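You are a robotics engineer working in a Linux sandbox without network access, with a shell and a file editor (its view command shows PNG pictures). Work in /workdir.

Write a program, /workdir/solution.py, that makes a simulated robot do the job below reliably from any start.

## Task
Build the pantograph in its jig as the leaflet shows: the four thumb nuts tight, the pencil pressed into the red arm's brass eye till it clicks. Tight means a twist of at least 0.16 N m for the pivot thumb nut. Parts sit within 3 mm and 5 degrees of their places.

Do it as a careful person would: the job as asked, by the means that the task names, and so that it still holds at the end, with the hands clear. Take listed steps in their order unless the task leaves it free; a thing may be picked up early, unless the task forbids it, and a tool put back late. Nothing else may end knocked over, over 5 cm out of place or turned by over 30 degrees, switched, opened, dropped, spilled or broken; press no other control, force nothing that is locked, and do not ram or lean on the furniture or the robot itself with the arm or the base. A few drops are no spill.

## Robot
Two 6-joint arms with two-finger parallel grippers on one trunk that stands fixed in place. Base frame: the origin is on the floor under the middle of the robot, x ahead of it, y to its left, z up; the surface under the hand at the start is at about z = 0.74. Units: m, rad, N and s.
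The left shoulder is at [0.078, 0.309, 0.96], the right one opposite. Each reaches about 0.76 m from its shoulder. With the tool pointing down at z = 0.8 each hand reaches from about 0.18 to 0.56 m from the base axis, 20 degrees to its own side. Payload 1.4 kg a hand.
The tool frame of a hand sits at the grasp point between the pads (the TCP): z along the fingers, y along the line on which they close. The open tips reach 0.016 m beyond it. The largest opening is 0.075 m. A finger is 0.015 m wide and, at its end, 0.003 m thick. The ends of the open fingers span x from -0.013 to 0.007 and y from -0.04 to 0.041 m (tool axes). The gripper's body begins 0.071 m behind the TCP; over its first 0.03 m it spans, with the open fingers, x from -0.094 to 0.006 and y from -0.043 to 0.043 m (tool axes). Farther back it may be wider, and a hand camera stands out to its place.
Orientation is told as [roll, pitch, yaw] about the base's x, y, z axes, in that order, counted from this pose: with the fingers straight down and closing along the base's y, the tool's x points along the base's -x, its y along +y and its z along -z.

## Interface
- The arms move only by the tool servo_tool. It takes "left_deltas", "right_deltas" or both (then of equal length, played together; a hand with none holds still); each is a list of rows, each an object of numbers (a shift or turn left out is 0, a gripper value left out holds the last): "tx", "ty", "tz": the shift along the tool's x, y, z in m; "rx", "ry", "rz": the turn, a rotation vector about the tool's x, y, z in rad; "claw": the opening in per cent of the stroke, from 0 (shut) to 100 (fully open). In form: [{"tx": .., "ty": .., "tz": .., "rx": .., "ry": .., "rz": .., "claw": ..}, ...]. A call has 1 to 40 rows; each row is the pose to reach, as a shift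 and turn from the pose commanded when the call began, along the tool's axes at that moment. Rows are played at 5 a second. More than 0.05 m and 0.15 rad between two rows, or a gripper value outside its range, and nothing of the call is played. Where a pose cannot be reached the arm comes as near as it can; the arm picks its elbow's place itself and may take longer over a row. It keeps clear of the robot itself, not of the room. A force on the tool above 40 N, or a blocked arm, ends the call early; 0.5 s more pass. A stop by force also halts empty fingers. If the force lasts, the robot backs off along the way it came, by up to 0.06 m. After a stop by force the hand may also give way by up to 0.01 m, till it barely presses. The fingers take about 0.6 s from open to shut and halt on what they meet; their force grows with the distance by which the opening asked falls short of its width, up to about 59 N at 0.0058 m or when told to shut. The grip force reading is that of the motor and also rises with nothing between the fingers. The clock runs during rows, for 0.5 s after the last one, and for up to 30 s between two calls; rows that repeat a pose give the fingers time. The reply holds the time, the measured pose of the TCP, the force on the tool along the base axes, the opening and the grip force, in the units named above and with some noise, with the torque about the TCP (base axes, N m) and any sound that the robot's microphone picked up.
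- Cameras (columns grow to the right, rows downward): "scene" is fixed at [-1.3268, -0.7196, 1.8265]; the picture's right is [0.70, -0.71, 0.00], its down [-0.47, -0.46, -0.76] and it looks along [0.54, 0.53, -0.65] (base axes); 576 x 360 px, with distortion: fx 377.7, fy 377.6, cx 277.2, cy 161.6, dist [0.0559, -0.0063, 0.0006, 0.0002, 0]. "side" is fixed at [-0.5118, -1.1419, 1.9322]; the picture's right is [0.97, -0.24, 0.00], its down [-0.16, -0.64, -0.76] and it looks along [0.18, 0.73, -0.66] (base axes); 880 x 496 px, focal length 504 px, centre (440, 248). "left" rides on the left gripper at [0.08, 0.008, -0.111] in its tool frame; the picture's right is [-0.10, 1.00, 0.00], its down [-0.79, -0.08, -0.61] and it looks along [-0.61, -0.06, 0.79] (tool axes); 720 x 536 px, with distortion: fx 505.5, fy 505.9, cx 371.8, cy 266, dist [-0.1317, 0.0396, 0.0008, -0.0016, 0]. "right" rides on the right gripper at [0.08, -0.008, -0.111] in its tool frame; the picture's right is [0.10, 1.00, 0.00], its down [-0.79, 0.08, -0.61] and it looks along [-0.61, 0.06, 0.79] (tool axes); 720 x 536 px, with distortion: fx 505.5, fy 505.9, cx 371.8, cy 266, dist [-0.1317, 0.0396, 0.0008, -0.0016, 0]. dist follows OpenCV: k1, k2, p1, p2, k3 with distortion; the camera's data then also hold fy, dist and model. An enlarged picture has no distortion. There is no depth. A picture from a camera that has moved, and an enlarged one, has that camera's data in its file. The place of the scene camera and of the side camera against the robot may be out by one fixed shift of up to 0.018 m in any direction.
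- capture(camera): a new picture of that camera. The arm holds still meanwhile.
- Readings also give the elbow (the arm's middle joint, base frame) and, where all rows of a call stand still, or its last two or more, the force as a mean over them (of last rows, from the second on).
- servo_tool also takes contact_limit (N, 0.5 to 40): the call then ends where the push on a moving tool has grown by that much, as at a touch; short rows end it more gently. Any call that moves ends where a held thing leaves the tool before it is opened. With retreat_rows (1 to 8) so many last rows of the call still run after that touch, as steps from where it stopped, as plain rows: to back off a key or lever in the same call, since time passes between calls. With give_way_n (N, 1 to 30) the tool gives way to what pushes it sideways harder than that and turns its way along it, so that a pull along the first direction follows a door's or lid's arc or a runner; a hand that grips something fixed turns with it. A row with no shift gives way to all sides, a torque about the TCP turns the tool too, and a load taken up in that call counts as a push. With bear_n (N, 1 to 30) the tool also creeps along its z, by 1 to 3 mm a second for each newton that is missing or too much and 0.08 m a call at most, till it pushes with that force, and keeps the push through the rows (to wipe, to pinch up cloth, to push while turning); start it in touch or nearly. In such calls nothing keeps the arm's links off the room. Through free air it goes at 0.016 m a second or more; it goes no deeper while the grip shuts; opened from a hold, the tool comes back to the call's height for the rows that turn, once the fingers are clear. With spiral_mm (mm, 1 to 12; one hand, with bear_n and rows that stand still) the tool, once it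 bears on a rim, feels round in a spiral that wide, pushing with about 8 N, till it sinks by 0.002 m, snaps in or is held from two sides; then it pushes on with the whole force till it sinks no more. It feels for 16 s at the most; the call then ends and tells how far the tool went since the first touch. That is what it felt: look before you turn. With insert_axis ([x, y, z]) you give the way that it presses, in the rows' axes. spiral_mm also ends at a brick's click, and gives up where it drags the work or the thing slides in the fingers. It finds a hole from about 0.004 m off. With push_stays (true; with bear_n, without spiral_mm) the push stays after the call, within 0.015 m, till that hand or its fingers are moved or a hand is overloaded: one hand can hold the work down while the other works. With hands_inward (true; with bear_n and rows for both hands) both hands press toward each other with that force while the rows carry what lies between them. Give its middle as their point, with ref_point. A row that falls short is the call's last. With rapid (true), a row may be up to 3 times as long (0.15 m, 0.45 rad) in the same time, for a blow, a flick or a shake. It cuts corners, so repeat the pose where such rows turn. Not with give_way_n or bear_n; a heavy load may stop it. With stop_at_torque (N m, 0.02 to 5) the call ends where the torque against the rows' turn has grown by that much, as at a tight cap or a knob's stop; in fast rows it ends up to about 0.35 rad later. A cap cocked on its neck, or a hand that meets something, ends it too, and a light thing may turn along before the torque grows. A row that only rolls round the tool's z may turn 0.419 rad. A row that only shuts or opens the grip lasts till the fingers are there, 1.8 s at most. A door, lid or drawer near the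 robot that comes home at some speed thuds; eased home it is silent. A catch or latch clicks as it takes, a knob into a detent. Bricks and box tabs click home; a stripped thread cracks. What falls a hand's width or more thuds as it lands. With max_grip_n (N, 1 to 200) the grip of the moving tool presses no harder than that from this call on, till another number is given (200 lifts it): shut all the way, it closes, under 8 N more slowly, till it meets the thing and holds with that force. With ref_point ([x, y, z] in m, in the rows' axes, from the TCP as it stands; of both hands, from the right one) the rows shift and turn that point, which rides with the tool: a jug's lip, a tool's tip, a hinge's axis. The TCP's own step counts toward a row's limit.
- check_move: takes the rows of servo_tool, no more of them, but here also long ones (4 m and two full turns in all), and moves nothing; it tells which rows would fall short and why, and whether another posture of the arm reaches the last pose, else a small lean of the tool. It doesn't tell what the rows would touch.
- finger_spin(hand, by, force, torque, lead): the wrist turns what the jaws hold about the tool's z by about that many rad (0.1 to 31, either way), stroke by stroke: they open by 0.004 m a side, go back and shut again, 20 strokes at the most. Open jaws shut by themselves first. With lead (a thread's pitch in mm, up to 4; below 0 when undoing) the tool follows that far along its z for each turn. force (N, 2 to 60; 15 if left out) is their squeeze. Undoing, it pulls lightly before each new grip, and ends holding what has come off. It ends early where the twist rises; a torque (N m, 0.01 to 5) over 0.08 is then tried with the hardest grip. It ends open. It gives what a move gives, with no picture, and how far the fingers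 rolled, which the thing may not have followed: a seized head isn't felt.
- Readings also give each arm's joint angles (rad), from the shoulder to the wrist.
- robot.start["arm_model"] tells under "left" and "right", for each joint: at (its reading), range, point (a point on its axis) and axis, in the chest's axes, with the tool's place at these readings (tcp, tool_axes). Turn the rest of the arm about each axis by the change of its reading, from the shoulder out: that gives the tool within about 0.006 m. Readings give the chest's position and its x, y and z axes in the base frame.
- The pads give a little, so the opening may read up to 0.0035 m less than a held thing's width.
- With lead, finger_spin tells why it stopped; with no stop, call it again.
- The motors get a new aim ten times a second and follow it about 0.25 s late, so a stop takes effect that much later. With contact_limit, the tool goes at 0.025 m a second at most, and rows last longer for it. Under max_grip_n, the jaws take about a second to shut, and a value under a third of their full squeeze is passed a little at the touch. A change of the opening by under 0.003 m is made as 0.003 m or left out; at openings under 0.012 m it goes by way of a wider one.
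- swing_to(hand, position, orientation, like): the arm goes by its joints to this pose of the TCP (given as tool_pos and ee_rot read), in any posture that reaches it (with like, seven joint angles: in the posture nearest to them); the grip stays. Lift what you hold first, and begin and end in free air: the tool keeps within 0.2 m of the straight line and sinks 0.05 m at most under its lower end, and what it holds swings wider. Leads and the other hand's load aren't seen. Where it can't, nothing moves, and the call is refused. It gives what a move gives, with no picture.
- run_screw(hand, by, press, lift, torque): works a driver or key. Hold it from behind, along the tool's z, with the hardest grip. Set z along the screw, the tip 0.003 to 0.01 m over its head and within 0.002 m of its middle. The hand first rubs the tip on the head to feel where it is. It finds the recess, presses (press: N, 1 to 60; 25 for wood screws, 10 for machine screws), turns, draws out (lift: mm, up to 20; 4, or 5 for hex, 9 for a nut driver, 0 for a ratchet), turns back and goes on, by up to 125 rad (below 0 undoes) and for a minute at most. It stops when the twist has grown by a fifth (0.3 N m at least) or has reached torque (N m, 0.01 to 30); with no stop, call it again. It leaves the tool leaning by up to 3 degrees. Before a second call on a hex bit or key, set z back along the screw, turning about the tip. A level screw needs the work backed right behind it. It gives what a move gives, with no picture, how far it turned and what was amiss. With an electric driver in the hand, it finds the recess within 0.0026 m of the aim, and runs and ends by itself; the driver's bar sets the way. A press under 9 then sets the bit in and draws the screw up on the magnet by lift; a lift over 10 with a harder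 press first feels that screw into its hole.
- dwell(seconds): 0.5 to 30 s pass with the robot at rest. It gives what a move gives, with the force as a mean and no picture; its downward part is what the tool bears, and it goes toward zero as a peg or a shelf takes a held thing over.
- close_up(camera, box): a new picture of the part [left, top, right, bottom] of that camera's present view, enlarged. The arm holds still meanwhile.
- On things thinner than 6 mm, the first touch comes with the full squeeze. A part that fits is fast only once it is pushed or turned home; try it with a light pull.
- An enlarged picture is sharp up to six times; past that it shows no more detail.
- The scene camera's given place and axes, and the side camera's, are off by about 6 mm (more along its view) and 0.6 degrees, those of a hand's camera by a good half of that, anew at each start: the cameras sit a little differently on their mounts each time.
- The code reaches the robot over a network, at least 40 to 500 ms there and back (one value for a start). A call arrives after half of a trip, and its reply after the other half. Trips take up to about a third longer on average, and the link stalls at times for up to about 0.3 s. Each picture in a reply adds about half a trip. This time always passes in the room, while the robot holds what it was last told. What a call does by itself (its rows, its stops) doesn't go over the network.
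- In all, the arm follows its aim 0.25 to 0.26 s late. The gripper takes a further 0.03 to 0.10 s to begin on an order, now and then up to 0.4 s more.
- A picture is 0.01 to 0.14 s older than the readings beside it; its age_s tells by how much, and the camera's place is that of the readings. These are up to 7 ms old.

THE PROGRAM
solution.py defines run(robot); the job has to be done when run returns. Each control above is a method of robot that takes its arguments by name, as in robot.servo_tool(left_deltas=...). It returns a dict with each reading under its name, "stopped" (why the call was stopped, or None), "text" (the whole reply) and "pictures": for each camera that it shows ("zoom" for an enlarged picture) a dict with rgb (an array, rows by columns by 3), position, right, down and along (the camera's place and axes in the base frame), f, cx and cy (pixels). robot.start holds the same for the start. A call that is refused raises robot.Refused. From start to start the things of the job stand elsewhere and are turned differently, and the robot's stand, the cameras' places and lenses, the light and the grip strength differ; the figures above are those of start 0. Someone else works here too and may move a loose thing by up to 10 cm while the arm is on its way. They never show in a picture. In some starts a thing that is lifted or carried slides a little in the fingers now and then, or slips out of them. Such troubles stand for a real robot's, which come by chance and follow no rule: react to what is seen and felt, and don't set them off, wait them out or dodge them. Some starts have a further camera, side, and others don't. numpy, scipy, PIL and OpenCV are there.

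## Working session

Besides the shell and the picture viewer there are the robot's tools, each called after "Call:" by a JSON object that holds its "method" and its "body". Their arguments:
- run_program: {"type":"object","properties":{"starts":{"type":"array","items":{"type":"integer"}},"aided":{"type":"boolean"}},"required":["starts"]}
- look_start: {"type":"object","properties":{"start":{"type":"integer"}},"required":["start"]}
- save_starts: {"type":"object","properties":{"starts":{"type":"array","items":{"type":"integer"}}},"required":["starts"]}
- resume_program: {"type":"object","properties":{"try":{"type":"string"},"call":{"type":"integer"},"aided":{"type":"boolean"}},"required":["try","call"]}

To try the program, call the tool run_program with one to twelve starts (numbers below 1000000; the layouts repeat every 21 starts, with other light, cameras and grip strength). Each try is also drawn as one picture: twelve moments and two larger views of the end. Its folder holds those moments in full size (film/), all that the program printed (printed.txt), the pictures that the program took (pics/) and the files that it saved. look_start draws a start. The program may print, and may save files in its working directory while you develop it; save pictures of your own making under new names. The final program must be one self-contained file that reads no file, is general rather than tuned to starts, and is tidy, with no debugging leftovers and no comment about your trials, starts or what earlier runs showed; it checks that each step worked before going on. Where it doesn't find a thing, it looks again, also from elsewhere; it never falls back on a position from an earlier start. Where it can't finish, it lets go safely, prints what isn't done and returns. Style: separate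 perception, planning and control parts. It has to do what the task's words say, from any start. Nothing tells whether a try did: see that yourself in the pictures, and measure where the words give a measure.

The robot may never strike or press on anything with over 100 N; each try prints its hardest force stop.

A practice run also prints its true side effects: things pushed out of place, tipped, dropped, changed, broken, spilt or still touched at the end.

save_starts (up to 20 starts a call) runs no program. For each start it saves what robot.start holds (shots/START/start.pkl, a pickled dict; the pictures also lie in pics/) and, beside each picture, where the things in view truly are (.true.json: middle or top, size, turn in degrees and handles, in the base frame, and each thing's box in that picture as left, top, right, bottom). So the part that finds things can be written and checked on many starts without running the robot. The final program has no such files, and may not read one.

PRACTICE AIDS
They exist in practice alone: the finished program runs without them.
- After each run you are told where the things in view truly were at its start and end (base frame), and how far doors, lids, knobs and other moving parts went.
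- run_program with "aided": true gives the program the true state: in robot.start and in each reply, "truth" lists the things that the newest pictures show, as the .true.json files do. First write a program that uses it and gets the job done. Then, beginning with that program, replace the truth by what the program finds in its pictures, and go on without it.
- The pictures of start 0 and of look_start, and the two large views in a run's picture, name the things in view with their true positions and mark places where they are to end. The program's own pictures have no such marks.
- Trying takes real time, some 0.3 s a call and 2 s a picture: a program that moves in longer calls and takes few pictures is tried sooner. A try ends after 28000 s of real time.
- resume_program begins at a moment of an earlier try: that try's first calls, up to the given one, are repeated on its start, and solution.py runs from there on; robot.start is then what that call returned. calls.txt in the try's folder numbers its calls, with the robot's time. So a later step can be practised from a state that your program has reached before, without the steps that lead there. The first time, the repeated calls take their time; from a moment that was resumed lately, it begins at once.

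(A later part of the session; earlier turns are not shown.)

```bash
cd /workdir; cat dev/h.py; cat src/85_skills.py
```

```text
import sys; sys.path.insert(0,'/workdir/dev')
sys.dont_write_bytecode=True
import panto
from panto import *
import traceback
exec(open('/workdir/dev/dbg.py').read())
class Spy:
    def __init__(s,robot,n=0):
        s.r=robot; s.n=n; s.npic=0; s.start=robot.start; s.Refused=robot.Refused; s.log=[]; s.clock=0; s.truth=robot.start.get('truth')
    def __getattr__(s,name):
        if name.startswith('__'): raise AttributeError(name)
        f=getattr(s.r,name)
        def call(**kw):
            r=f(**kw); s.n+=1; s.npic+=name in('capture','close_up')
            s.clock=r.get('clock',s.clock); s.truth=r.get('truth',s.truth)
            s.log.append((s.n,name,kw,{k:v for k,v in r.items() if k!='pictures'}))
            return r
        return call
def checkpoint(w,label):
    spy=w.arms[0].robot
    for a in w.arms: a.robot=None
    pickle.dump((spy.n,w),open(f'ck_{label}.pkl','wb'))
    for a in w.arms: a.robot=spy
    print(f'[ck {label} call {spy.n} t={spy.clock:.0f}]')
def restore(robot,path):
    n,w=pickle.load(open(path,'rb'))
    spy=Spy(robot,n)
    for a in w.arms: a.robot=spy; a.__dict__.setdefault('clicked',False); a.__dict__.setdefault('in_step',True)
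    return spy,w
def savelog(spy): pickle.dump(spy.log,open('log.pkl','wb'))
def mm(v): return np.round(np.array(v)*1000,1)
def describe(T):
    return f'{mm(T[:3,3])} yaw {np.degrees(heading(T[:3,0])):.0f} tilt {np.degrees(np.arccos(np.clip(T[2,2],-1,1))):.1f}'
def tooldesc(T):
    return f'{mm(T[:3,3])} lean {np.degrees(np.arccos(np.clip(-T[2,2],-1,1))):.0f} yaw {np.degrees(heading(T[:3,1]))-90:.0f}'
def seat_pose(S,name): return S.jig@pose(SEAT[name]-Z*JIG_THICKNESS)
def near_truth(spy,kind,p):
    ts=[t for t in (spy.truth or []) if kind in t['name']]
    return min(ts,key=lambda t:norm(np.array(t['centre'])-p)) if ts else None
def tr(spy,kind,p):
    t=near_truth(spy,kind,p)
    return t and (t['centre'],t['yaw'],t['tilt'],t['foot_top_z'])
def extra(r):
    return ' | '.join(l for l in r['text'].split('\n') if not any(l.startswith(k) for k in('left_','right_','chest','clock','right joints','left joints','stops so far')))
def choose(w,kind,goal):
    ms=[(plan_move(w.scene,w.arms,t,goal),t) for t in w.scene.loose(kind)]
    ms=[x for x in ms if x[0]]
    return min(ms,key=lambda x:x[0].cost)
def say(step,t,m):
    print(step.name,m.arm.name,'final' if m.final else 'RELAY',round(m.cost,1),m.grasp.width,tooldesc(t.pose@m.grasp.tool),'->',tooldesc(m.goal@m.grasp.tool))
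def heldpic(arm):
    tp=tool_picture(arm,arm.last_picture); return draw(tp,[(shown(tp,arm.held.shape,arm.hold),(0,0,255))])
def seenpic(w,arm,t):
    p=w.scene.view(arm,arm.last_picture); return draw(p,[(shown(p,t.shape,t.pose),(0,0,255))])
def small(ims,n,name,k=0.5): montage([cv2.resize(i,None,fx=k,fy=k,interpolation=cv2.INTER_AREA) for i in ims],n,name)
def get(w,step,ims):
    for k in range(3):
        try: return get1(w,step,ims)
        except Trouble as e:
            print('TROUBLE',e)
            for a in w.arms:
                if not a.parked: a.move(shifted(a.pose,Z*0.04))
def get1(w,step,ims):
    goal=w.scene.jig@step.place
    while True:
        m,t=choose(w,step.kind,goal); w.inspect(m.arm,t,t.pose@m.grasp.tool)
        m,t=choose(w,step.kind,goal); say(step,t,m); arm=m.arm
        ex=w.examine
        def spyex(arm,t):
            try: ex(arm,t)
            finally: ims.append(seenpic(w,arm,t)); print(' seen',describe(t.pose))
        w.examine=spyex
        try: w.pick(t,m)
        finally: del w.examine
        fit=w.carry(arm,m.goal,0.04); ims.append(heldpic(arm))
        print(' held',arm.opening,round(fit.support,2),fit.count,mm(to_twist(arm.hold@m.grasp.tool)))
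        if m.final: return m,t
        w.lay_down(arm,m.goal); w.let_go(arm)
def trace(w,spy):
    """Prints what the skills do."""
    import functools
    def wrapm(cls,name,after):
        f=getattr(cls,name)
        if hasattr(f,'orig'): f=f.orig
        def g(self,*a,**k):
            r=f(self,*a,**k); after(self,r,*a); return r
        g.orig=f; setattr(cls,name,g)
    def pre(): return f'[{spy.n} {spy.clock:.0f}s]'
    wrapm(Worker,'check_hold',lambda s,fit,arm:print(pre(),'  hold',round(fit.support,2),fit.count,mm(to_twist(arm.hold@arm.grasp.tool)),arm.opening))
    def worked(arm,r,stages,point,*a):
        T=arm.load; print(pre(),'  work',mm(apply(inv(w.scene.jig),apply(T,point))),'tilt',round(np.degrees(np.arccos(np.clip(T[2,2],-1,1))),1),spy.log[-1][3][arm.name+'_contact_force'],extra(spy.log[-1][3]))
    wrapm(Arm,'work',worked)
    def ran(arm,r,*a):
        kw=spy.log[-1][2]; rep=spy.log[-1][3]
        if kw.get('max_grip_n')==TURNING_GRIP: print(pre(),'  stroke',arm.twist,arm.opening,rep[arm.name+'_contact_force'],extra(rep))
        elif extra(rep): print(pre(),'  note',extra(rep))
    wrapm(Arm,'run',ran)
def short(T): return f'{np.round(T[:3,3]*1000).astype(int)} L{np.degrees(np.arccos(np.clip(-T[2,2],-1,1))):.0f} y{np.degrees(wrap(heading(T[:3,1])-np.pi/2)):.0f}'
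def watch(job,spy,pics=True):
    """Logs what the job does, saves checkpoints and overlay pictures."""
    def pre(): return f'[{spy.n} {spy.clock:.0f}s]'
    def wrapm(cls,name,before=None,after=None):
        f=getattr(cls,name); f=getattr(f,'orig',f)
        def g(self,*a,**k):
            if before: before(self,*a)
            r=f(self,*a,**k)
            if after: after(self,r,*a)
            return r
        g.orig=f; setattr(cls,name,g)
    def wrapf(name,after):
        f=getattr(panto,name); f=getattr(f,'orig',f)
        def g(*a,**k):
            r=f(*a,**k); after(r,*a); return r
        g.orig=f; setattr(panto,name,g)
    os.makedirs('o',exist_ok=True)
    def save(tag,im): cv2.imwrite(f'o/{spy.n:04d}_{tag}.jpg',im)
    def ck(self,step):
        sb=self.setbacks; self.setbacks=None
        checkpoint(self,f'{spy.n}'); self.setbacks=sb
        print(pre(),'STEP',step.name,flush=True); savelog(spy)
    wrapm(Job,'perform',ck)
    wrapm(Job,'regroup',lambda s,step:print(pre(),'REGROUP',[(a.name,a.held and a.held.kind,a.opening) for a in s.arms if not a.parked]))
    wrapm(Worker,'prepare',None,lambda s,r:print(pre(),'prepared',describe(s.scene.jig),[(t.kind[:8],round(t.score,2),*np.round(t.middle[:2]*100).astype(int).tolist()) for t in s.scene.things]))
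    wrapm(Worker,'survey',lambda s,*a:print(pre(),'survey'))
    wrapm(Worker,'seek',lambda s,k,p,e:print(pre(),'seek',mm(p)))
    wrapm(Worker,'inspect',None,lambda s,r,arm,t,*a:None if t in r else print(pre(),' inspect: not seen',t.kind,mm(t.middle),t in s.scene.things))
    wrapm(Worker,'pick',lambda s,t,m:print(pre(),' pick',t.kind,round(t.score,2),m.arm.name,'final' if m.final else 'RELAY',round(m.cost,1),m.grasp.width,'rough'*m.grasp.rough,short(t.pose@m.grasp.tool),'->',m.goal is not None and short(m.goal@m.grasp.tool),'lying'*int(t.pose[2,2]<0.9)))
    wrapm(Worker,'press',lambda s,p,*a:print(pre(),' press',mm(apply(inv(s.scene.jig),p))))
    wrapm(Worker,'drag',lambda s,t,p:print(pre(),' drag',t.kind,round(t.score,2),p.press.arm.name,short(p.tools[0]),'->',short(p.tools[-1]),'lying'*int(t.pose[2,2]<0.9)))
    wrapm(Worker,'lean_on',None,lambda s,r,p,*a:print(pre(),'  leaning',p.arm.name,mm(apply(inv(s.scene.jig),apply(p.arm.pose,p.tip))),spy.log[-1][3][p.arm.name+'_contact_force']))
    wrapm(Scene,'locate_hand',None,lambda s,r,arm,pic:None if r else print(pre(),'  nofix'))
    def measured(s,fit,pic,mat,t):
        if fit is None: print(pre(),'  measure hidden'); save('meas',draw(pic,[(shown(pic,t.shape,t.pose),(0,0,255))])); return
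        print(pre(),'  measure',t.kind,round(fit.support,2),fit.count,mm(fit.pose[:3,3]-t.pose[:3,3]),describe(fit.pose))
        save('meas',draw(pic,[(shown(pic,t.shape,fit.pose),(0,0,255))]))
    wrapm(Scene,'measure',None,measured)
    def seated(s,fit,pic,t,T):
        print(pre(),'  seated',t.kind,round(fit.support,2),fit.count,mm(apply(fit.pose,t.shape.middle)-apply(T,t.shape.middle)))
        save('seat',draw(pic,[(shown(pic,t.shape,fit.pose),(0,0,255))]))
    wrapm(Scene,'measure_seated',None,seated)
    def occupied(s,peg,arm,pics,probe):
        print(pre(),'  occupant',peg and describe(inv(s.jig)@peg.pose))
        if peg: save('occ',draw(pics[-1],[(shown(pics[-1],peg.shape,peg.pose),(0,0,255))]))
    wrapm(Scene,'occupant',None,occupied)
    def held(fit,arm,data):
        d=to_twist(fit.pose@arm.grasp.tool)
        print(pre(),'  hold',round(fit.support,2),fit.count,mm(d[:3]),np.round(np.degrees(d[3:]),1),arm.opening)
        tp=tool_picture(arm,data); save('hold',draw(tp,[(shown(tp,arm.held.shape,fit.pose),(0,0,255))]))
    wrapf('locate_held',held)
    def worked(arm,r,stages,point,*a):
        T=arm.load; print(pre(),'  work',mm(apply(inv(job.scene.jig),apply(T,point))),'tilt',round(np.degrees(np.arccos(np.clip(T[2,2],-1,1))),1),spy.log[-1][3][arm.name+'_contact_force'],extra(spy.log[-1][3]))
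    wrapm(Arm,'work',None,worked)
    strokes=[]
    def ran(arm,r,*a):
        rep=spy.log[-1][3]
        if extra(rep): print(pre(),'  note',extra(rep)[:200])
    wrapm(Arm,'run',None,ran)
    wrapf('plan_strokes',lambda p,*a:(strokes.clear(),print(pre(),' strokes',p and (p.arm.name,np.round(np.degrees(p[2:]))))))
    tw=getattr(Fitter.twist,'orig',Fitter.twist)
    def twist(arm,stroke,pad):
        n=len(spy.log); r=tw(arm,stroke,pad); rep=spy.log[n][3]
        strokes.append(f"{rep[arm.name+'_ft_torque'][2]:.2f}"+(f'!{np.linalg.norm(stroke-arm.q,axis=1).argmin()}/{len(stroke)}' if r else ''))
        if r and extra(rep).count('|'): print(pre(),'  note',extra(rep)[:250])
        return r
    twist.orig=tw; Fitter.twist=staticmethod(twist)
    tg=getattr(Fitter.tighten,'orig',Fitter.tighten)
    def tighten(s,*a):
        try: return tg(s,*a)
        finally: print(pre(),'  twists',' '.join(strokes))
    tighten.orig=tg; Fitter.tighten=tighten
def dump_cases(job,spy):
    """Saves the state at each perception call, to be run again offline."""
    import zlib
    os.makedirs('cases',exist_ok=True)
    def put(tag,pic,**kw):
        saved=[(a.robot,a.last_picture) for a in job.arms]; sb=job.setbacks; job.setbacks=None
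        for a in job.arms: a.robot=a.last_picture=None
        d=dict(kw,job=job,n=spy.n,npic=spy.npic,tag=tag,pose=pic and pic.pose,hidden=pic and pic.hidden)
        open(f'cases/{spy.n:04d}_{tag}.z','wb').write(zlib.compress(pickle.dumps(d),1))
        for a,(r,l) in zip(job.arms,saved): a.robot,a.last_picture=r,l
        job.setbacks=sb
    def hook(cls,name,f):
        g=getattr(cls,name)
        def h(*a,**k): f(*a,**k); return g(*a,**k)
        h.orig=getattr(g,'orig',g); setattr(cls,name,h)
    hook(Scene,'search',lambda s,arm,pic,kinds,*a,**k:put('search',pic,arm=arm,kinds=tuple(kinds),caller=sys._getframe(2).f_code.co_name))
    hook(Scene,'measure',lambda s,pic,mat,t:put('measure',pic,thing=t,T=t.pose))
    hook(Scene,'measure_seated',lambda s,pic,t,T,*a,**k:put('seated',pic,thing=t,T=T))
    hook(panto,'locate_held',lambda arm,data:put('held',None,arm=arm))
def case(run,n,tag=''):
    import zlib,types
    f=n if isinstance(n,str) else glob.glob(f'/workdir/runs/{run}/cases/{n:04d}_{tag}*.z')[0]
    c=types.SimpleNamespace(**pickle.loads(zlib.decompress(open(f,'rb').read())))
    c.run=run; c.data=load_pic(pic_files(run)[c.npic-1]); c.scene=c.job.scene
    if c.pose is not None: c.pic=Picture(c.data,c.pose); c.pic.hidden=c.hidden
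    return c
def pic_files(run): return sorted((f for f in glob.glob(f'/workdir/runs/{run}/pics/*.png') if not os.path.basename(f).startswith('000_')),key=lambda f:int(os.path.basename(f).split('_')[0]))
def load_pic(f):
    d=json.load(open(f[:-4]+'.json')); d['rgb']=cv2.imread(f)[...,::-1].copy(); return d
def play(robot,path=None,until=None,most=None):
    if most: panto.MOST_FAILURES=most
    if path:
        spy,job=restore(robot,path); job.setbacks=(Trouble,robot.Refused)
    else:
        spy=Spy(robot); job=Job(spy)
    watch(job,spy); dump_cases(job,spy)
    if until:
        ns=Job.next_step
        Job.next_step=lambda s:None if until in s.done else ns(s)
    try:
        job.build(); job.withdraw()
    except Exception:
        traceback.print_exc(file=sys.stdout)
    savelog(spy)
    out=sys.stdout
    print(' '*6000+'RESULT',f'{spy.clock:.0f}s',dict(job.failures),'undone',[s.name for g in LEAFLET for s in g if s.name not in job.done])
# ----------------------------------------------------------------------------
# Control: fitting the parts
# ----------------------------------------------------------------------------

ASIDE = np.array([(0, 0), (0, 0), (1.8, 0), (-1.8, 0), (0, 1.5), (0, -1.5), (3.5, 0), (-3.5, 0),
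                  (1.8, 1.7), (-1.8, -1.7), (1.8, -1.7), (-1.8, 1.7), (5, 0), (-5, 0)]) / 1000
THREAD_LENGTH = 0.006
THREAD_PITCH = 0.001
MOST_TURNS = 10
TURNING_GRIP = 40
TIGHT = 0.22
HARDEST_PUSH = 31


def ahead_of(arm):
    """The level direction in which a hand's camera looks."""
    return unit((arm.pose @ arm.calibration.mount)[:3, 2] * (1, 1, 0))


def aside(arm):
    """Shifts to try round an aim; widest along the camera's line of sight, where it measures worst."""
    return ASIDE @ [ahead_of(arm), np.cross(Z, ahead_of(arm))]


class Fitter(Worker):
    def plug(self, arm, seat):
        """Dips one corner of a square peg into its socket, pushes it into the socket's corner, and rights it."""
        block, terrain = arm.held.shape.pieces[0], Terrain(self.scene, arm.held)
        inward = np.sign(apply(inv(seat), arm.chain.shoulder)[:2])
        for corner in 2 * ((1, 1), (-1, -1), (1, -1), (-1, 1)):
            low = block.centre + block.half * (*inward * corner, -1)
            toward = unit(seat[:3, :3] @ (*inward * corner, 0))
            depth = self.scene.jig[2, 3] - apply(seat, low)[2]
            tilted = turned(seat, np.cross(Z, toward) * 0.0012 / block.half[0], apply(seat, low))
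            over = shifted(tilted, Z * (depth - 0.002) - toward * 0.004)
            if not (can_hold(arm, terrain, seat) and can_hold(arm, terrain, over)):
                continue
            arm.move(shifted(over, Z * 0.016) @ inv(arm.hold))
            self.check_hold(arm)
            drop = arm.poise(over, low, np.array([0.8, 0.8, 1, 30, 30, 10]) / 1000, 0.006)
            arm.work([(None, -Z * 3, 2), (shifted(over, toward * 0.004), toward * 4 - Z * 2.5, 4), (None, toward * 4 - Z * 2.5, 2),
                      (shifted(seat, Z * (depth - 0.006)), toward * 2 - Z * 3, 7), (seat, -Z * 5, 3)], low, drop + 0.001)
            off = apply(inv(seat) @ arm.load, low) - low
            if off[2] + abs(off[:2]).max() < 0.0035:
                return
            arm.rise(0.022, 0.004)
        raise Trouble(f"the {arm.held.kind} does not go into its socket")

    def line_up(self, arm, entry):
        """Holds the load a little over the pose at which it enters its place, and measures it there."""
        arm.move(shifted(entry, Z * 0.012) @ inv(arm.hold))
        self.check_hold(arm)

    def thread(self, arm, goal, studs):
        """Lowers the holes of an arm over their studs."""
        tips = apply(self.scene.jig, [SEAT[stud] + Z * (SEATED + STUD_TOP) for stud in studs[-2:]])
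        entry = shifted(goal, Z * (tips[0, 2] - goal[2, 3]))
        holes = apply(inv(entry), tips)
        for shift in aside(arm):
            self.line_up(arm, entry)
            drop = arm.poise(shifted(entry, shift), holes.mean(0), np.array([0.5, 0.5, 1, 15, 15, 6]) / 1000)
            arm.work([], holes.mean(0), drop + 0.003)
            arm.move(shifted(entry, shift - Z * 0.011) @ inv(arm.hold), 0.003)
            if (apply(arm.load, holes) - tips)[:, 2].max() < -0.006:
                arm.work([(goal, 0 * Z, 5), (goal, -Z * 2, 2)], holes.mean(0))
                return
            arm.rise(0.022, 0.004)
        raise Trouble(f"the {arm.held.kind} does not go over its studs")

    def cap(self, arm, goal):
        """Sets a nut on its stud. Seen from steeply above, a held nut seems farther from the camera than it is."""
        entry = shifted(goal, Z * (SEATED + STUD_TOP - TOP))
        beyond = ahead_of(arm) * np.interp(-arm.pose[2, 0], (0, 0.17, 0.34, 0.66), (0.001, 0.002, 0.002, 0))
        for shift in aside(arm):
            self.line_up(arm, entry)
            drop = arm.poise(shifted(entry, shift + beyond), 0 * Z, np.array([0.5, 0.5, 1, 15, 15, 50]) / 1000)
            arm.work([(None, -Z * 3, 3)], 0 * Z, drop + 0.003)
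            low = arm.load[2, 3] < entry[2, 3] - 0.0028
            if self.is_caught(arm) and low:
                return
            arm.rise(0.022, 0.004)
        raise Trouble("the nut does not go over its stud")

    @staticmethod
    def is_caught(arm):
        """Nudges the held nut sideways. One that only rests on the stud's tip gives way."""
        start, way = arm.load, ahead_of(arm)
        arm.move(shifted(arm.pose, way * 0.012 + Z * 0.0015), 0.004)
        if (arm.load - start)[:3, 3] @ way > 0.0065:
            return False
        arm.work([(start, 0 * Z, 3), (start, -Z * 3, 3)], 0 * Z)
        return True

    def tighten(self, nut, place):
        """Turns a nut down its thread, stroke by stroke, till its twist stops three strokes in a row."""
        middle = apply(place, Z * WHEEL)
        plan = plan_strokes(self.scene, self.arms, nut, middle)
        if plan is None:
            raise Trouble("no hand can turn the nut")
        arm, pad = plan.arm, pad_point(plan.lean, WHEEL_DEPTH)
        yaws = np.linspace(plan.first, plan.last, int((plan.first - plan.last) / 0.2) + 2)

        def tools(rise):
            return [pad_tool(middle + Z * rise, plan.lean, yaw, WHEEL_DEPTH) for yaw in yaws]

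        def route(rise):
            return [arm.motors(tool) for tool in tools(rise)]

        self.travel(arm, route(HOVER)[-1], NUT_OPENING)
        for part in np.array_split(route(0.025)[::-1], 2):
            arm.run(part)
            self.look(arm)
        height, way_in, stops = nut.pose[2, 3] - place[2, 3], [], 0
        for turns in np.arange(0, MOST_TURNS, (plan.first - plan.last) / (2 * np.pi)):
            rise = max(height - turns * THREAD_PITCH, 0.0015)
            arm.run(way_in + [route(rise + k)[0] for k in (0.004, 0.002, 0)], NUT_OPENING, fingers_first=True, rapid=True)
            self.straddle(arm, tools(rise)[0], pad)
            stroke = route(rise)
            stops = stops + 1 if self.twist(arm, stroke[1:], pad) else 0
            if arm.opening < NUT_WIDTH / 2:
                self.scene.doubt(nut)
            if not arm.spans(NUT_WIDTH):
                raise Trouble(f"the fingers closed to {arm.opening:.4f} m on the nut")
            if stops == 3:
                arm.grip(NUT_OPENING)
                arm.rise(HOVER)
                return arm
            way_in = route(rise + 0.004)[np.linalg.norm(stroke - arm.q, axis=1).argmin():0:-1]
        raise Trouble("the nut does not come tight")

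    @staticmethod
    def straddle(arm, tool, pad):
        """Settles the open fingers beside a nut, and comes anew from above if one of them has caught on it."""
        within = GRASP_WITHIN * (1.7, 1.7, 1.5, 2, 2, 4)
        for _ in range(3):
            if arm.miss(tool, pad)[2] > -0.008 and arm.settle(tool, within, pad, tries=4) < 2.5:
                return
            arm.rise(0.015, 0.005)
            arm.run(arm.lowering(arm.poise(tool, pad, within, 0.015), pad))
        raise Trouble("the fingers do not get round the nut")

    @staticmethod
    def twist(arm, stroke, pad):
        """Grips and turns, pressing lightly. Tells whether the twist of a tight nut ended the stroke."""
        try:
            arm.run(stroke, 0, [-2 * Z] * len(stroke), pad, fingers_first=True, rapid=True,
                    max_grip_n=TURNING_GRIP, stop_at_torque=TIGHT)
        except Stop as stop:
            if "torque" not in str(stop):
                raise
            return True
        return False

    def enter_eye(self, arm, goal):
        """Puts the pencil's tip through the red arm's eye, and lowers it onto its collar."""
        eye = shifted(goal, Z * COLLAR)
        for shift in aside(arm):
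            self.line_up(arm, eye)
            drop = arm.poise(shifted(eye, 1.5 * shift), 0 * Z, np.array([0.8, 0.8, 1, 20, 20, 80]) / 1000)
            arm.work([(None, -Z, 2)], 0 * Z, drop + 0.006)
            if arm.load[2, 3] < eye[2, 3] - 0.005:
                arm.move(shifted(goal, Z * 0.003) @ inv(arm.hold), 0.004)
                if arm.load[2, 3] < goal[2, 3] + 0.012:
                    return
            arm.move(shifted(eye, Z * 0.012) @ inv(arm.hold), 0.004)
        raise Trouble("the pencil does not go into the eye")

    def press_home(self, arm, goal):
        """Presses the pencil ever harder till it clicks, and lets go of it. Tells whether it clicked."""
        arm.clicked = False
        for force in range(8, 52, 4):
            arm.work([(goal, -Z * (force - 4), 1), (goal, -Z * force, 3)], 0 * Z)
            if arm.clicked or arm.push > HARDEST_PUSH:
                break
        arm.work([(None, -Z * 2, 1)], 0 * Z)
        self.let_go(arm)
        return arm.clicked
```

```bash
cd /workdir; cat src/70_arm.py src/80_worker.py
```

```text
# ----------------------------------------------------------------------------
# Control: one arm. Its joints are springs with friction, so each is aimed past its goal.
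# ----------------------------------------------------------------------------

STIFFNESS = np.array([80, 75, 80, 10, 10, 10.0])
LAG = np.array([6.5, 8, 9, 12, 12.5, 12]) / 1000
LAG_BY_LOAD = np.array([0, 1.7, 1.2, 4, 4, 0]) / 1000
SAG_BY_LOAD = np.array([0, -0.3, -0.5, 2, 0, 0]) / 1000
SCATTER = np.array([1.8, 3.5, 5, 3, 2.2, 2.2]) / 1000
STRAIGHTEST = 0.49
SHOULDER_JOINT = np.eye(6)[1]
HOME = np.array([-0.6, 0.0, 1.55, 1.35, np.pi / 2, 0])
SUBSETS = np.array(list(itertools.product((False, True), repeat=6)))


class Trouble(Exception):
    """A step did not go as planned."""


class Stop(Trouble):
    """The robot ended a move early."""


def servo_row(step, opening):
    row = dict(zip(("tx", "ty", "tz", "rx", "ry", "rz"), map(float, to_twist(step))))
    return row if opening is None else dict(row, claw=float(np.clip(100 * opening / STROKE, 0, 100)))


def fewest_joints(J, miss):
    """A step of the joints against a miss. Each joint that moves adds its scatter, so few are used."""
    options = []
    for subset in SUBSETS[1:]:
        step, used = np.zeros(6), J[:, subset]
        step[subset] = np.linalg.solve(used.T @ used + np.eye(subset.sum()) / 0.05 ** 2, used.T @ miss)
        options.append((norm(miss - J @ step) ** 2 + norm(used * SCATTER[subset]) ** 2 + 0.01 * subset.sum(), step))
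    return min(options, key=lambda option: option[0])[1]


class Arm:
    def __init__(self, robot, name):
        start = robot.start
        self.robot, self.name = robot, name
        first, second = start["arm_model"][name]["point"][:2]
        self.chain = Chain(-1 if name == "left" else 1, np.add(start["chest position"], [*first[:2], second[2]]))
        self.q, self.slack, self.clicked = np.delete(start[name + "_joint angles"], 2), np.zeros(6), False
        self.read(start)
        self.aim = self.q.copy()
        mount = inv(self.chain.tool(self.q)) @ reported_pose(start["pictures"][name])
        self.calibration = Calibration(self.chain, mount)
        self.held = self.hold = self.grasp = self.last_picture = None
        self.home, self.parked, self.in_step, self.troubles = HOME, False, True, []

    @property
    def pose(self):
        return self.calibration.tool(self.q, self.slack)

    @property
    def load(self):
        """The pose of the held thing."""
        return self.pose @ self.hold

    @property
    def empty(self):
        return self.opening < 0.002

    def spans(self, width):
        """Whether the shut fingers have something of this width between them."""
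        return abs(self.opening + 0.001 - width) < 0.003

    def read(self, reply, route=()):
        """Takes in a reply's readings. route is the way that the joints were meant to come."""
        q = np.delete(reply[self.name + "_joint angles"], 2)
        T = self.chain.tool(q)
        R = Rotation.from_euler("xyz", reply[self.name + "_ee_rot"]).as_matrix() @ DOWN
        miss = np.r_[reply[self.name + "_tool_pos"] - T[:3, 3], rotvec(R @ T[:3, :3].T)]
        weight = np.r_[5, 5, 5, 1, 1, 1]
        J = self.chain.jacobian(q) * weight[:, None]
        self.arrive(q + np.linalg.solve(J.T @ J + np.eye(6), J.T @ (miss * weight)), route)
        self.opening = reply[self.name + "_opening"]
        self.push = reply[self.name + "_contact_force"][2]
        self.clicked |= any(word in str(reply.get("heard")) for word in ("click", "snap"))

    def arrive(self, q, route=()):
        slack = np.clip(self.slack - (q - self.q) / PLAY, -1, 1)
        for point in route:
            slack = np.where(abs(q - point) > 0.012, np.sign(point - q), slack)
        self.q, self.slack = q, slack

    def picture(self, box=None):
        if box is None:
            data = self.robot.capture(camera=self.name)["pictures"][self.name]
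        else:
            data = self.robot.close_up(camera=self.name, box=[int(side) for side in box])["pictures"]["zoom"]
        self.arrive(self.chain.joints(reported_pose(data) @ inv(self.calibration.mount)))
        self.last_picture = data
        return data

    def play(self, aims, opening=None, route=(), **options):
        """Plays joint aims as rows, with further rows where a step is too long. There is one opening, or one for each aim."""
        steps, last, pace = [], self.aim, 2 if options.get("rapid") else 1
        for aim, width in zip(np.clip(aims, *HARD_RANGE.T), np.broadcast_to(opening, len(aims))):
            speeds = [self.chain.jacobian(q) @ (aim - last) for q in (last, (last + aim) / 2, aim)]
            count = int(max(max(norm(v[:3]) / 0.046, norm(v[3:]) / 0.14) for v in speeds) / pace) + 1
            steps += [(q, width) for q in np.linspace(last, aim, count + 1)[1:]]
            last = aim
        while steps:
            batch, steps, origin = steps[:40], steps[40:], inv(self.chain.tool(self.aim))
            rows = [servo_row(origin @ self.chain.tool(aim), width) for aim, width in batch]
            reply = self.robot.servo_tool(**{self.name + "_deltas": rows}, **options)
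            self.aim = batch[-1][0]
            self.read(reply, route)
            if reply["stopped"] or "out of reach" in reply["text"]:
                self.synchronise()
                raise Stop(f"the {self.name} arm was stopped: {reply['stopped'] or 'out of reach'}")

    def synchronise(self):
        """Rows count from the commanded pose, which stops and shortfalls change: this sets it outright."""
        self.aim = np.clip(self.q + self.lead(self.q, 0), *HARD_RANGE.T)
        T = self.chain.tool(self.aim)
        orientation = Rotation.from_matrix(T[:3, :3] @ DOWN).as_euler("xyz")
        self.in_step = False
        with contextlib.suppress(self.robot.Refused):
            self.read(self.robot.swing_to(hand=self.name, position=T[:3, 3].tolist(), orientation=orientation.tolist(),
                                          like=np.insert(self.aim, 2, 0).tolist()))
            self.in_step = True

    def lead(self, q, direction):
        """How far past its goal each joint has to be aimed; direction runs from -1 to 1."""
        load = self.chain.weight(q)
        return SAG_BY_LOAD * load + direction * (LAG + LAG_BY_LOAD * abs(load))

    def run(self, route, opening=None, forces=None, point=(0, 0, 0), fingers_first=False, **options):
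        """Takes the joints along a route. forces, one for each step, are to act at a point of the tool.

        Where the fingers open first, the arm stops pushing before they do.
        """
        trail, aims, pause = self.q, [], []
        for k, q in enumerate(route):
            trail = q - np.clip(q - trail, -0.004, 0.004)
            direction = (q - trail) / 0.004
            aims.append(q + self.lead(q, direction) + self.calibration.x[Calibration.SLACK] * direction)
            if forces is not None:
                aims[-1] = aims[-1] + self.chain.jacobian(q, point)[:3].T @ forces[k] / STIFFNESS
        aims += aims[-1:]
        if fingers_first:
            pause = [self.q + self.lead(self.q, 0)] * (2 if opening > self.opening else 0)
            aims = (pause[:1] or [self.aim]) + aims
        self.play(pause + aims, [None] * len(pause) + [opening] * len(aims), route[:-1], **options)

    def lowering(self, drop, point):
        """A route on which the shoulder alone lowers a point of the tool."""
        turn = -drop / self.chain.jacobian(self.q, point)[2, 1]
        return [self.q + SHOULDER_JOINT * turn * k for k in ((0.3, 0.65, 1, 1) if drop else (0,))]

    def work(self, stages, point, drop=0.0):
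        """Lowers the held thing by drop, then takes it through stages.

        A stage is the thing's pose (None to stay), the force at its point by then, and a number of rows.
        """
        point = apply(self.hold, point)
        route = self.lowering(drop, point)
        forces = [0 * Z] * len(route)
        start = self.calibration.tool(route[-1], self.slack) @ self.hold
        for T, force, count in stages:
            shares = np.linspace(0, 1, count + 1)[1:]
            route += [route[-1] if T is None else self.motors(between(start, T, k) @ inv(self.hold)) for k in shares]
            forces += [forces[-1] + (force - forces[-1]) * k for k in shares]
            start = start if T is None else T
        self.run(route, forces=forces, point=point)

    def reachable(self, T):
        """T, drawn in toward the shoulder where the arm would come too near to being straight."""
        inward = unit((self.chain.shoulder - T[:3, 3]) * (1, 1, 0))
        nearer = (shifted(T, inward * distance) for distance in np.arange(0, 0.1, 0.001))
        return next((other for other in nearer if self.calibration.motors(other)[2] > STRAIGHTEST), T)

    def motors(self, T):
        return self.calibration.motors(self.reachable(T))

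    def line(self, T, step=0.02):
        """The joints' route for a straight move of the tool."""
        start, miss = self.pose, self.miss(T)
        count = int(max(norm(miss[:3]), 0.3 * norm(miss[3:])) / step) + 1
        return [self.motors(between(start, T, k)) for k in np.linspace(0, 1, count + 1)[1:]]

    def move(self, T, step=0.02, **options):
        self.run(self.line(T, step), **options)

    def rise(self, height, step=0.012, start=None, **options):
        self.move(shifted(self.pose if start is None else start, Z * height), step, **options)

    def miss(self, T, point=(0, 0, 0)):
        """The shift of a point of the tool and the turn that are left to reach T, in the base's axes."""
        now = self.pose
        return np.r_[apply(T, point) - apply(now, point), rotvec(T[:3, :3] @ now[:3, :3].T)]

    def settle(self, T, within, point=(0, 0, 0), landing=False, tries=8):
        """Nudges the joints till the tool is within the given shifts and turns of T.

        When landing, it is enough that the shoulder alone can bring it there.
        """
        T = self.reachable(T)
        for attempt in range(tries + 1):
            miss, J = self.miss(T, point), self.chain.jacobian(self.q, point)
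            if landing:
                arc = J[:, 1] / J[2, 1]
                miss, J = miss - arc * miss[2], J - np.outer(arc, J[2])
            miss, J = miss / within, J / within[:, None]
            if norm(miss) < 1 + 0.1 * attempt or attempt == tries:
                return norm(miss)
            step = fewest_joints(J, miss)
            direction = np.sign(step) * (abs(step) > 0.0005)
            step += self.calibration.x[Calibration.SLACK] * (self.slack + direction) * abs(direction)
            aim = self.q + step + self.lead(self.q, direction)
            self.play([aim + direction * np.clip((self.aim + 0.7 * step - aim) * direction, 0, 0.015)])

    def poise(self, T, point, within, height=0.005):
        """Brings the held thing, or else the tool, over T so that the shoulder alone can lower it there. Tells how far."""
        tool, point = (T @ inv(self.hold), apply(self.hold, point)) if self.held else (T, point)
        q = self.motors(tool)
        self.move(self.calibration.tool(q + SHOULDER_JOINT * height / self.chain.jacobian(q, point)[2, 1], 0), 0.008)
        self.settle(tool, within, point, landing=True)
        return -self.miss(tool, point)[2]

    def grip(self, opening, force=200):
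        self.run([], opening, fingers_first=True, max_grip_n=force)

# ----------------------------------------------------------------------------
# Control: looking around, going about, and taking things
# ----------------------------------------------------------------------------

STOCK = {"pivot post": 3, "tracer post": 1, "anchor block": 1, "anchor arm": 1, "link arm": 2, "pencil arm": 1,
         "thumb nut": 4, "pencil in stand": 1, "post holder": 1}
LOOKOUTS = {"right": ((-0.07, -0.32), (0.08, -0.38), (0.27, -0.34), (0.29, -0.1), (-0.03, -0.1)),
            "left": ((0.29, 0.03), (0.1, 0.34), (-0.03, 0.05))}
SMALL_KINDS = tuple(kind for kind in STOCK if kind not in BARS)
GRASP_WITHIN = np.array([0.0015, 0.0015, 0.0015, 0.03, 0.03, 0.03])


def kinds_like(kind):
    """The kinds that are looked for together with one."""
    return BARS if kind in BARS else SMALL_KINDS + ("pencil",) * (kind == "pencil")


def zoom_box(picture, point, scale):
    """The part of a whole picture that shows a point's surroundings at a given number of pixels per metre."""
    size = np.array([picture.width, picture.height])
    half = size / 2 * np.clip(picture.scale(point) / scale, 0.2, 1)
    centre = np.clip(picture.project(point), half, size - half)
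    return np.r_[centre - half, centre + half]


def within_reach(arm, tool, planned, pad):
    """A tool pose as it is or, at the edge of the reach, turned about its pads toward the pose that was planned."""
    for share in (0, 0.5, 1):
        target = turned(tool, rotvec(planned[:3, :3] @ tool[:3, :3].T) * share, apply(tool, pad))
        if norm(arm.reachable(target) - target) < 0.0035:
            return target
    raise Trouble("the part is out of reach")


class Worker:
    def __init__(self, robot):
        self.arms = [Arm(robot, "right"), Arm(robot, "left")]
        self.scene, self.origins = Scene(), {}
        self.random, self.misses = np.random.default_rng(0), 0

    def look(self, arm):
        picture = self.scene.view(arm, arm.picture())
        self.scene.locate_hand(arm, picture)
        return picture

    def look_closely(self, arm, picture, point, scale):
        if scale < 1.3 * picture.scale(point):
            return picture
        return self.scene.view(arm, arm.picture(zoom_box(picture, point, scale)))

    def clear_way(self, arm):
        for other in self.arms:
            if other is not arm and not other.parked:
                self.park(other)

    def travel(self, arm, goal, opening=None):
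        """Takes a hand to the goal's joint angles, with the other one out of the way."""
        self.clear_way(arm)
        self.fly(arm, goal, opening)

    def fly(self, arm, goal, opening=None):
        if arm.parked or not arm.in_step:
            arm.synchronise()
        arm.parked = False
        route = [goal] if self.scene.jig is None or arm.calibration.last_fix is None else transit(
            arm, Terrain(self.scene, arm.held), goal, max(arm.opening, opening or 0))
        arm.run(route, opening)

    def park(self, arm):
        self.fly(arm, arm.home)
        arm.parked = True

    def go_and_look(self, arm, point, distance=0.33, yaws=None, opening=STROKE, steepness=(0, 1)):
        terrain = Terrain(self.scene, arm.held) if arm.calibration.last_fix else None
        goal = view_pose(arm, terrain, point, distance, yaws, steepness)
        if goal is None:
            return None
        self.travel(arm, goal, None if arm.held else opening)
        return self.look(arm)

    def calibrate(self, arm):
        """Finds the jig with an arm's camera, and the fingers in front of it."""
        side = -arm.chain.side
        spots = [(x, y, TABLE) for x in (0.45, 0.36, 0.56) for y in (0.1, 0.33, -0.08, 0.22)]
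        if self.scene.jig is not None:
            spots = 4 * [apply(self.scene.jig, (0.08, 0.05 * side, 0))]
        for spot in spots:
            self.go_and_look(arm, spot + self.random.uniform(-1, 1, 3) * (0.03, 0.03, 0), 0.38)
            if arm.calibration.last_fix:
                break
        else:
            raise Trouble(f"the {arm.name} camera does not find the jig")
        for turn in (0.5, -0.4, 0):
            pictures = []
            for opening, swing in ((STROKE, turn), (0, -turn)):
                spot = apply(self.scene.jig, (0.05, 0.09 * side, 0))
                self.go_and_look(arm, spot, 0.27, [heading(spot - arm.chain.shoulder) + swing], opening)
                pictures.append((arm.last_picture, arm.opening))
            if locate_fingers(arm, pictures):
                return
        raise Trouble(f"the {arm.name} camera does not find the fingers")

    def survey(self, arms, kinds, enough):
        """Looks over the table, then from other sides and with the fingers otherwise, till enough is found."""
        first = not self.scene.things
        for variation, opening in ((not first, STROKE), (1, 0), (1, STROKE)):
            for arm, (x, y) in ((arm, spot) for arm in arms for spot in LOOKOUTS[arm.name]):
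                if variation and enough():
                    return
                dx, dy, turn = self.random.uniform(-1, 1, 3) * (0.05, 0.05, 0.8) * variation
                point = apply(self.scene.jig, (x + dx, y + dy, -JIG_THICKNESS))
                yaws = heading(point - arm.chain.shoulder) + turn + np.linspace(-0.3, 0.3, 3)
                picture = self.go_and_look(arm, point, yaws=yaws, opening=opening) or self.go_and_look(arm, point)
                if picture is not None:
                    self.scene.search(arm, picture, kinds)

    def prepare(self):
        for arm in self.arms:
            raised = shifted(arm.pose, Z * (1.04 - arm.pose[2, 3]))
            arm.run([np.clip(arm.motors(raised), *JOINT_RANGE.T), arm.home])
            arm.parked = True
        for arm in self.arms[::-1]:
            self.calibrate(arm)
        self.survey(self.arms, STOCK, lambda: all(len(self.scene.loose(kind)) >= count for kind, count in STOCK.items()))

    def inspect(self, arm, thing, tool=None):
        """Searches a thing's neighbourhood from close by, from the side on which it is to be taken. Tells what it saw."""
        yaw = heading(thing.middle - arm.chain.shoulder) if tool is None else heading(tool[:3, 1]) - np.pi / 2
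        yaws = yaw + (0, 0.6, -0.6)[self.misses % 3] + np.linspace(-0.3, 0.3, 5)
        distance = 0.3 if thing.kind in BARS else 0.21
        picture = (self.go_and_look(arm, thing.middle, distance, yaws, steepness=(0.68, 1))
                   or self.go_and_look(arm, thing.middle, distance, steepness=(0.68, 1)))
        score, thing.score, seen = thing.score, 0, []
        if picture is not None:
            picture = self.look_closely(arm, picture, thing.middle, 500 / distance)
            seen = self.scene.search(arm, picture, kinds_like(thing.kind))
        self.misses = 0 if thing in seen else self.misses + 1
        if self.misses:
            thing.score = score
            self.scene.doubt(thing)
        return seen

    def seek(self, kinds, point, enough):
        """Searches round a point from several sides, till enough is found."""
        arm = self.nearest_arm(point)
        for turn, distance in ((0, 0.33), (0.6, 0.28), (-0.6, 0.28)):
            if not enough():
                yaws = heading(point - arm.chain.shoulder) + turn + np.linspace(-0.2, 0.2, 3)
                picture = self.go_and_look(arm, point, distance, yaws)
                if picture is not None:
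                    self.scene.search(arm, picture, kinds)

    def views_of(self, arm, thing, place, turns):
        """Close pictures of a place from the given sides; a side of None is where the hand stands."""
        middle = apply(place, thing.shape.middle)
        for turn in turns:
            if turn is None:
                picture = self.look(arm)
            else:
                yaws = heading(middle - arm.chain.shoulder) + turn + np.linspace(-0.2, 0.2, 3)
                picture = self.go_and_look(arm, middle, 0.3 if thing.kind in BARS else 0.2, yaws, steepness=(0.5, 0.75))
            if picture is not None:
                yield picture if thing.kind in BARS else self.look_closely(arm, picture, middle, 4300)

    def nearest_arm(self, point):
        return min(self.arms, key=lambda arm: norm(point - arm.chain.shoulder) + 0.05 * arm.parked)

    def examine(self, arm, thing):
        """Measures a loose thing between the open fingers."""
        picture = self.look(arm)
        if thing.kind not in BARS:
            picture = self.look_closely(arm, picture, thing.middle, 4300)
        fit = self.scene.measure(picture, self.scene.materials(arm, picture), thing)
        if fit and fit.support < 0.5:
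            self.scene.doubt(thing)
            raise Trouble(f"the {thing.kind} is not where it was")
        if fit:
            thing.pose = fit.pose

    def take_hold(self, thing, move):
        """Shuts the fingers on a thing. Tells the pose at which the tool was aimed."""
        arm, grasp = move.arm, move.grasp
        opening, pad = grasp.width + FINGER_ROOM, apply(inv(grasp.tool), grasp.point)
        planned = thing.pose @ grasp.tool
        self.travel(arm, arm.motors(shifted(planned, Z * HOVER)), opening)
        arm.move(shifted(planned, Z * 0.022), 0.012)
        self.examine(arm, thing)
        ideal = thing.pose @ grasp.tool
        target = within_reach(arm, ideal, planned, pad)
        arm.settle(shifted(target, Z * 0.02), GRASP_WITHIN * (1.5, 1.5, 4, 1.5, 1.5, 1.5), pad)
        arm.run(arm.lowering(arm.poise(target, pad, GRASP_WITHIN, 0.006), pad))
        arm.grip(0)
        if arm.empty or not (grasp.rough or arm.spans(grasp.width)):
            width = arm.opening
            arm.grip(max(opening, width + FINGER_ROOM))
            raise Trouble(f"the fingers closed to {width:.4f} m on the {thing.kind}")
        slip = to_twist(inv(arm.pose @ pose(pad)) @ ideal @ pose(pad)) * (1, 0, 1, 0, 1, 0)
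        arm.held, arm.grasp, arm.hold = thing, grasp, pose(pad) @ from_twist(slip) @ pose(-pad) @ inv(grasp.tool)
        if thing.kind not in self.origins or not self.scene.on_board(thing.middle):
            self.origins[thing.kind.removesuffix(" in stand")] = thing.pose
        return target

    def pick(self, thing, move):
        tool = self.take_hold(thing, move)
        if thing.kind == "pencil in stand":
            self.scene.things.append(Thing("pencil stand", thing.pose))
            thing.kind = "pencil"
            move.arm.rise(0.06, 0.005, tool)
        else:
            move.arm.rise(HOVER, start=tool)

    def drag(self, thing, plan):
        """Draws a thing nearer with the fingertips on its top. An upright one is only brushed, as it will topple."""
        arm, tip, planned = plan.press.arm, plan.press.tip, thing.middle
        self.travel(arm, arm.motors(shifted(plan.tools[0], Z * 0.025)), 0)
        self.examine(arm, thing)
        tools = [shifted(tool, thing.middle - planned - Z * 0.008) for tool in plan.tools]
        route = arm.lowering(arm.poise(tools[0], tip, GRASP_WITHIN, 0.018), tip)
        force = 0 if thing.pose[2, 2] > 0.9 else 2.5
        arm.run(route + [arm.motors(tool) for tool in tools[:1] + tools], point=tip,
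                forces=np.outer([0] * len(route) + [0.5] + [1] * len(tools), -Z * force))
        thing.pose = shifted(thing.pose, apply(tools[-1], tip) - apply(tools[0], tip))
        arm.rise(HOVER)

    def lean_on(self, plan, force=8):
        """Sets the shut fingertips on the work, and leaves them pressing on it."""
        arm = plan.arm
        self.fly(arm, arm.motors(shifted(plan.tool, Z * HOVER)), 0)
        self.look(arm)
        route = arm.lowering(arm.poise(plan.tool, plan.tip, GRASP_WITHIN, 0.01), plan.tip)
        arm.run(route + route[-1:] * 4, forces=np.outer([0] * len(route) + [0.3, 0.7, 1, 1], -Z * force), point=plan.tip)

    def press(self, point):
        """Presses a point of the work down. Tells which arm did it."""
        plan = plan_press(self.scene, self.arms, point)
        if plan is None:
            raise Trouble("no hand can press the work down")
        self.clear_way(plan.arm)
        self.lean_on(plan)
        plan.arm.rise(HOVER)
        return plan.arm

    def check_hold(self, arm):
        """Measures the hand against the jig, and the held thing against the hand."""
        if arm.empty:
            raise Trouble(f"the {arm.held.kind} slipped out of the fingers")
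        picture = self.look(arm)
        if arm.grasp.rough:
            return
        data = arm.last_picture
        if arm.held.kind not in BARS:
            data = arm.picture(zoom_box(picture, apply(arm.held.pose, arm.held.shape.middle), 6000))
        fit = locate_held(arm, data)
        if fit.support > 0.55:
            arm.hold = fit.pose

    def carry(self, arm, goal):
        """Brings the held thing over a goal, and measures how it is held."""
        self.travel(arm, arm.motors(shifted(goal, Z * 0.04) @ inv(arm.hold)))
        self.check_hold(arm)

    def let_go(self, arm):
        arm.held.pose, arm.held = arm.load, None
        arm.grip(arm.grasp.width + FINGER_ROOM)
        arm.rise(HOVER)

    def lay_down(self, arm, goal):
        arm.work([(shifted(goal, Z * 0.008), 0 * Z, 4), (shifted(goal, -Z * 0.002), 0 * Z, 4)], arm.held.shape.middle)
```

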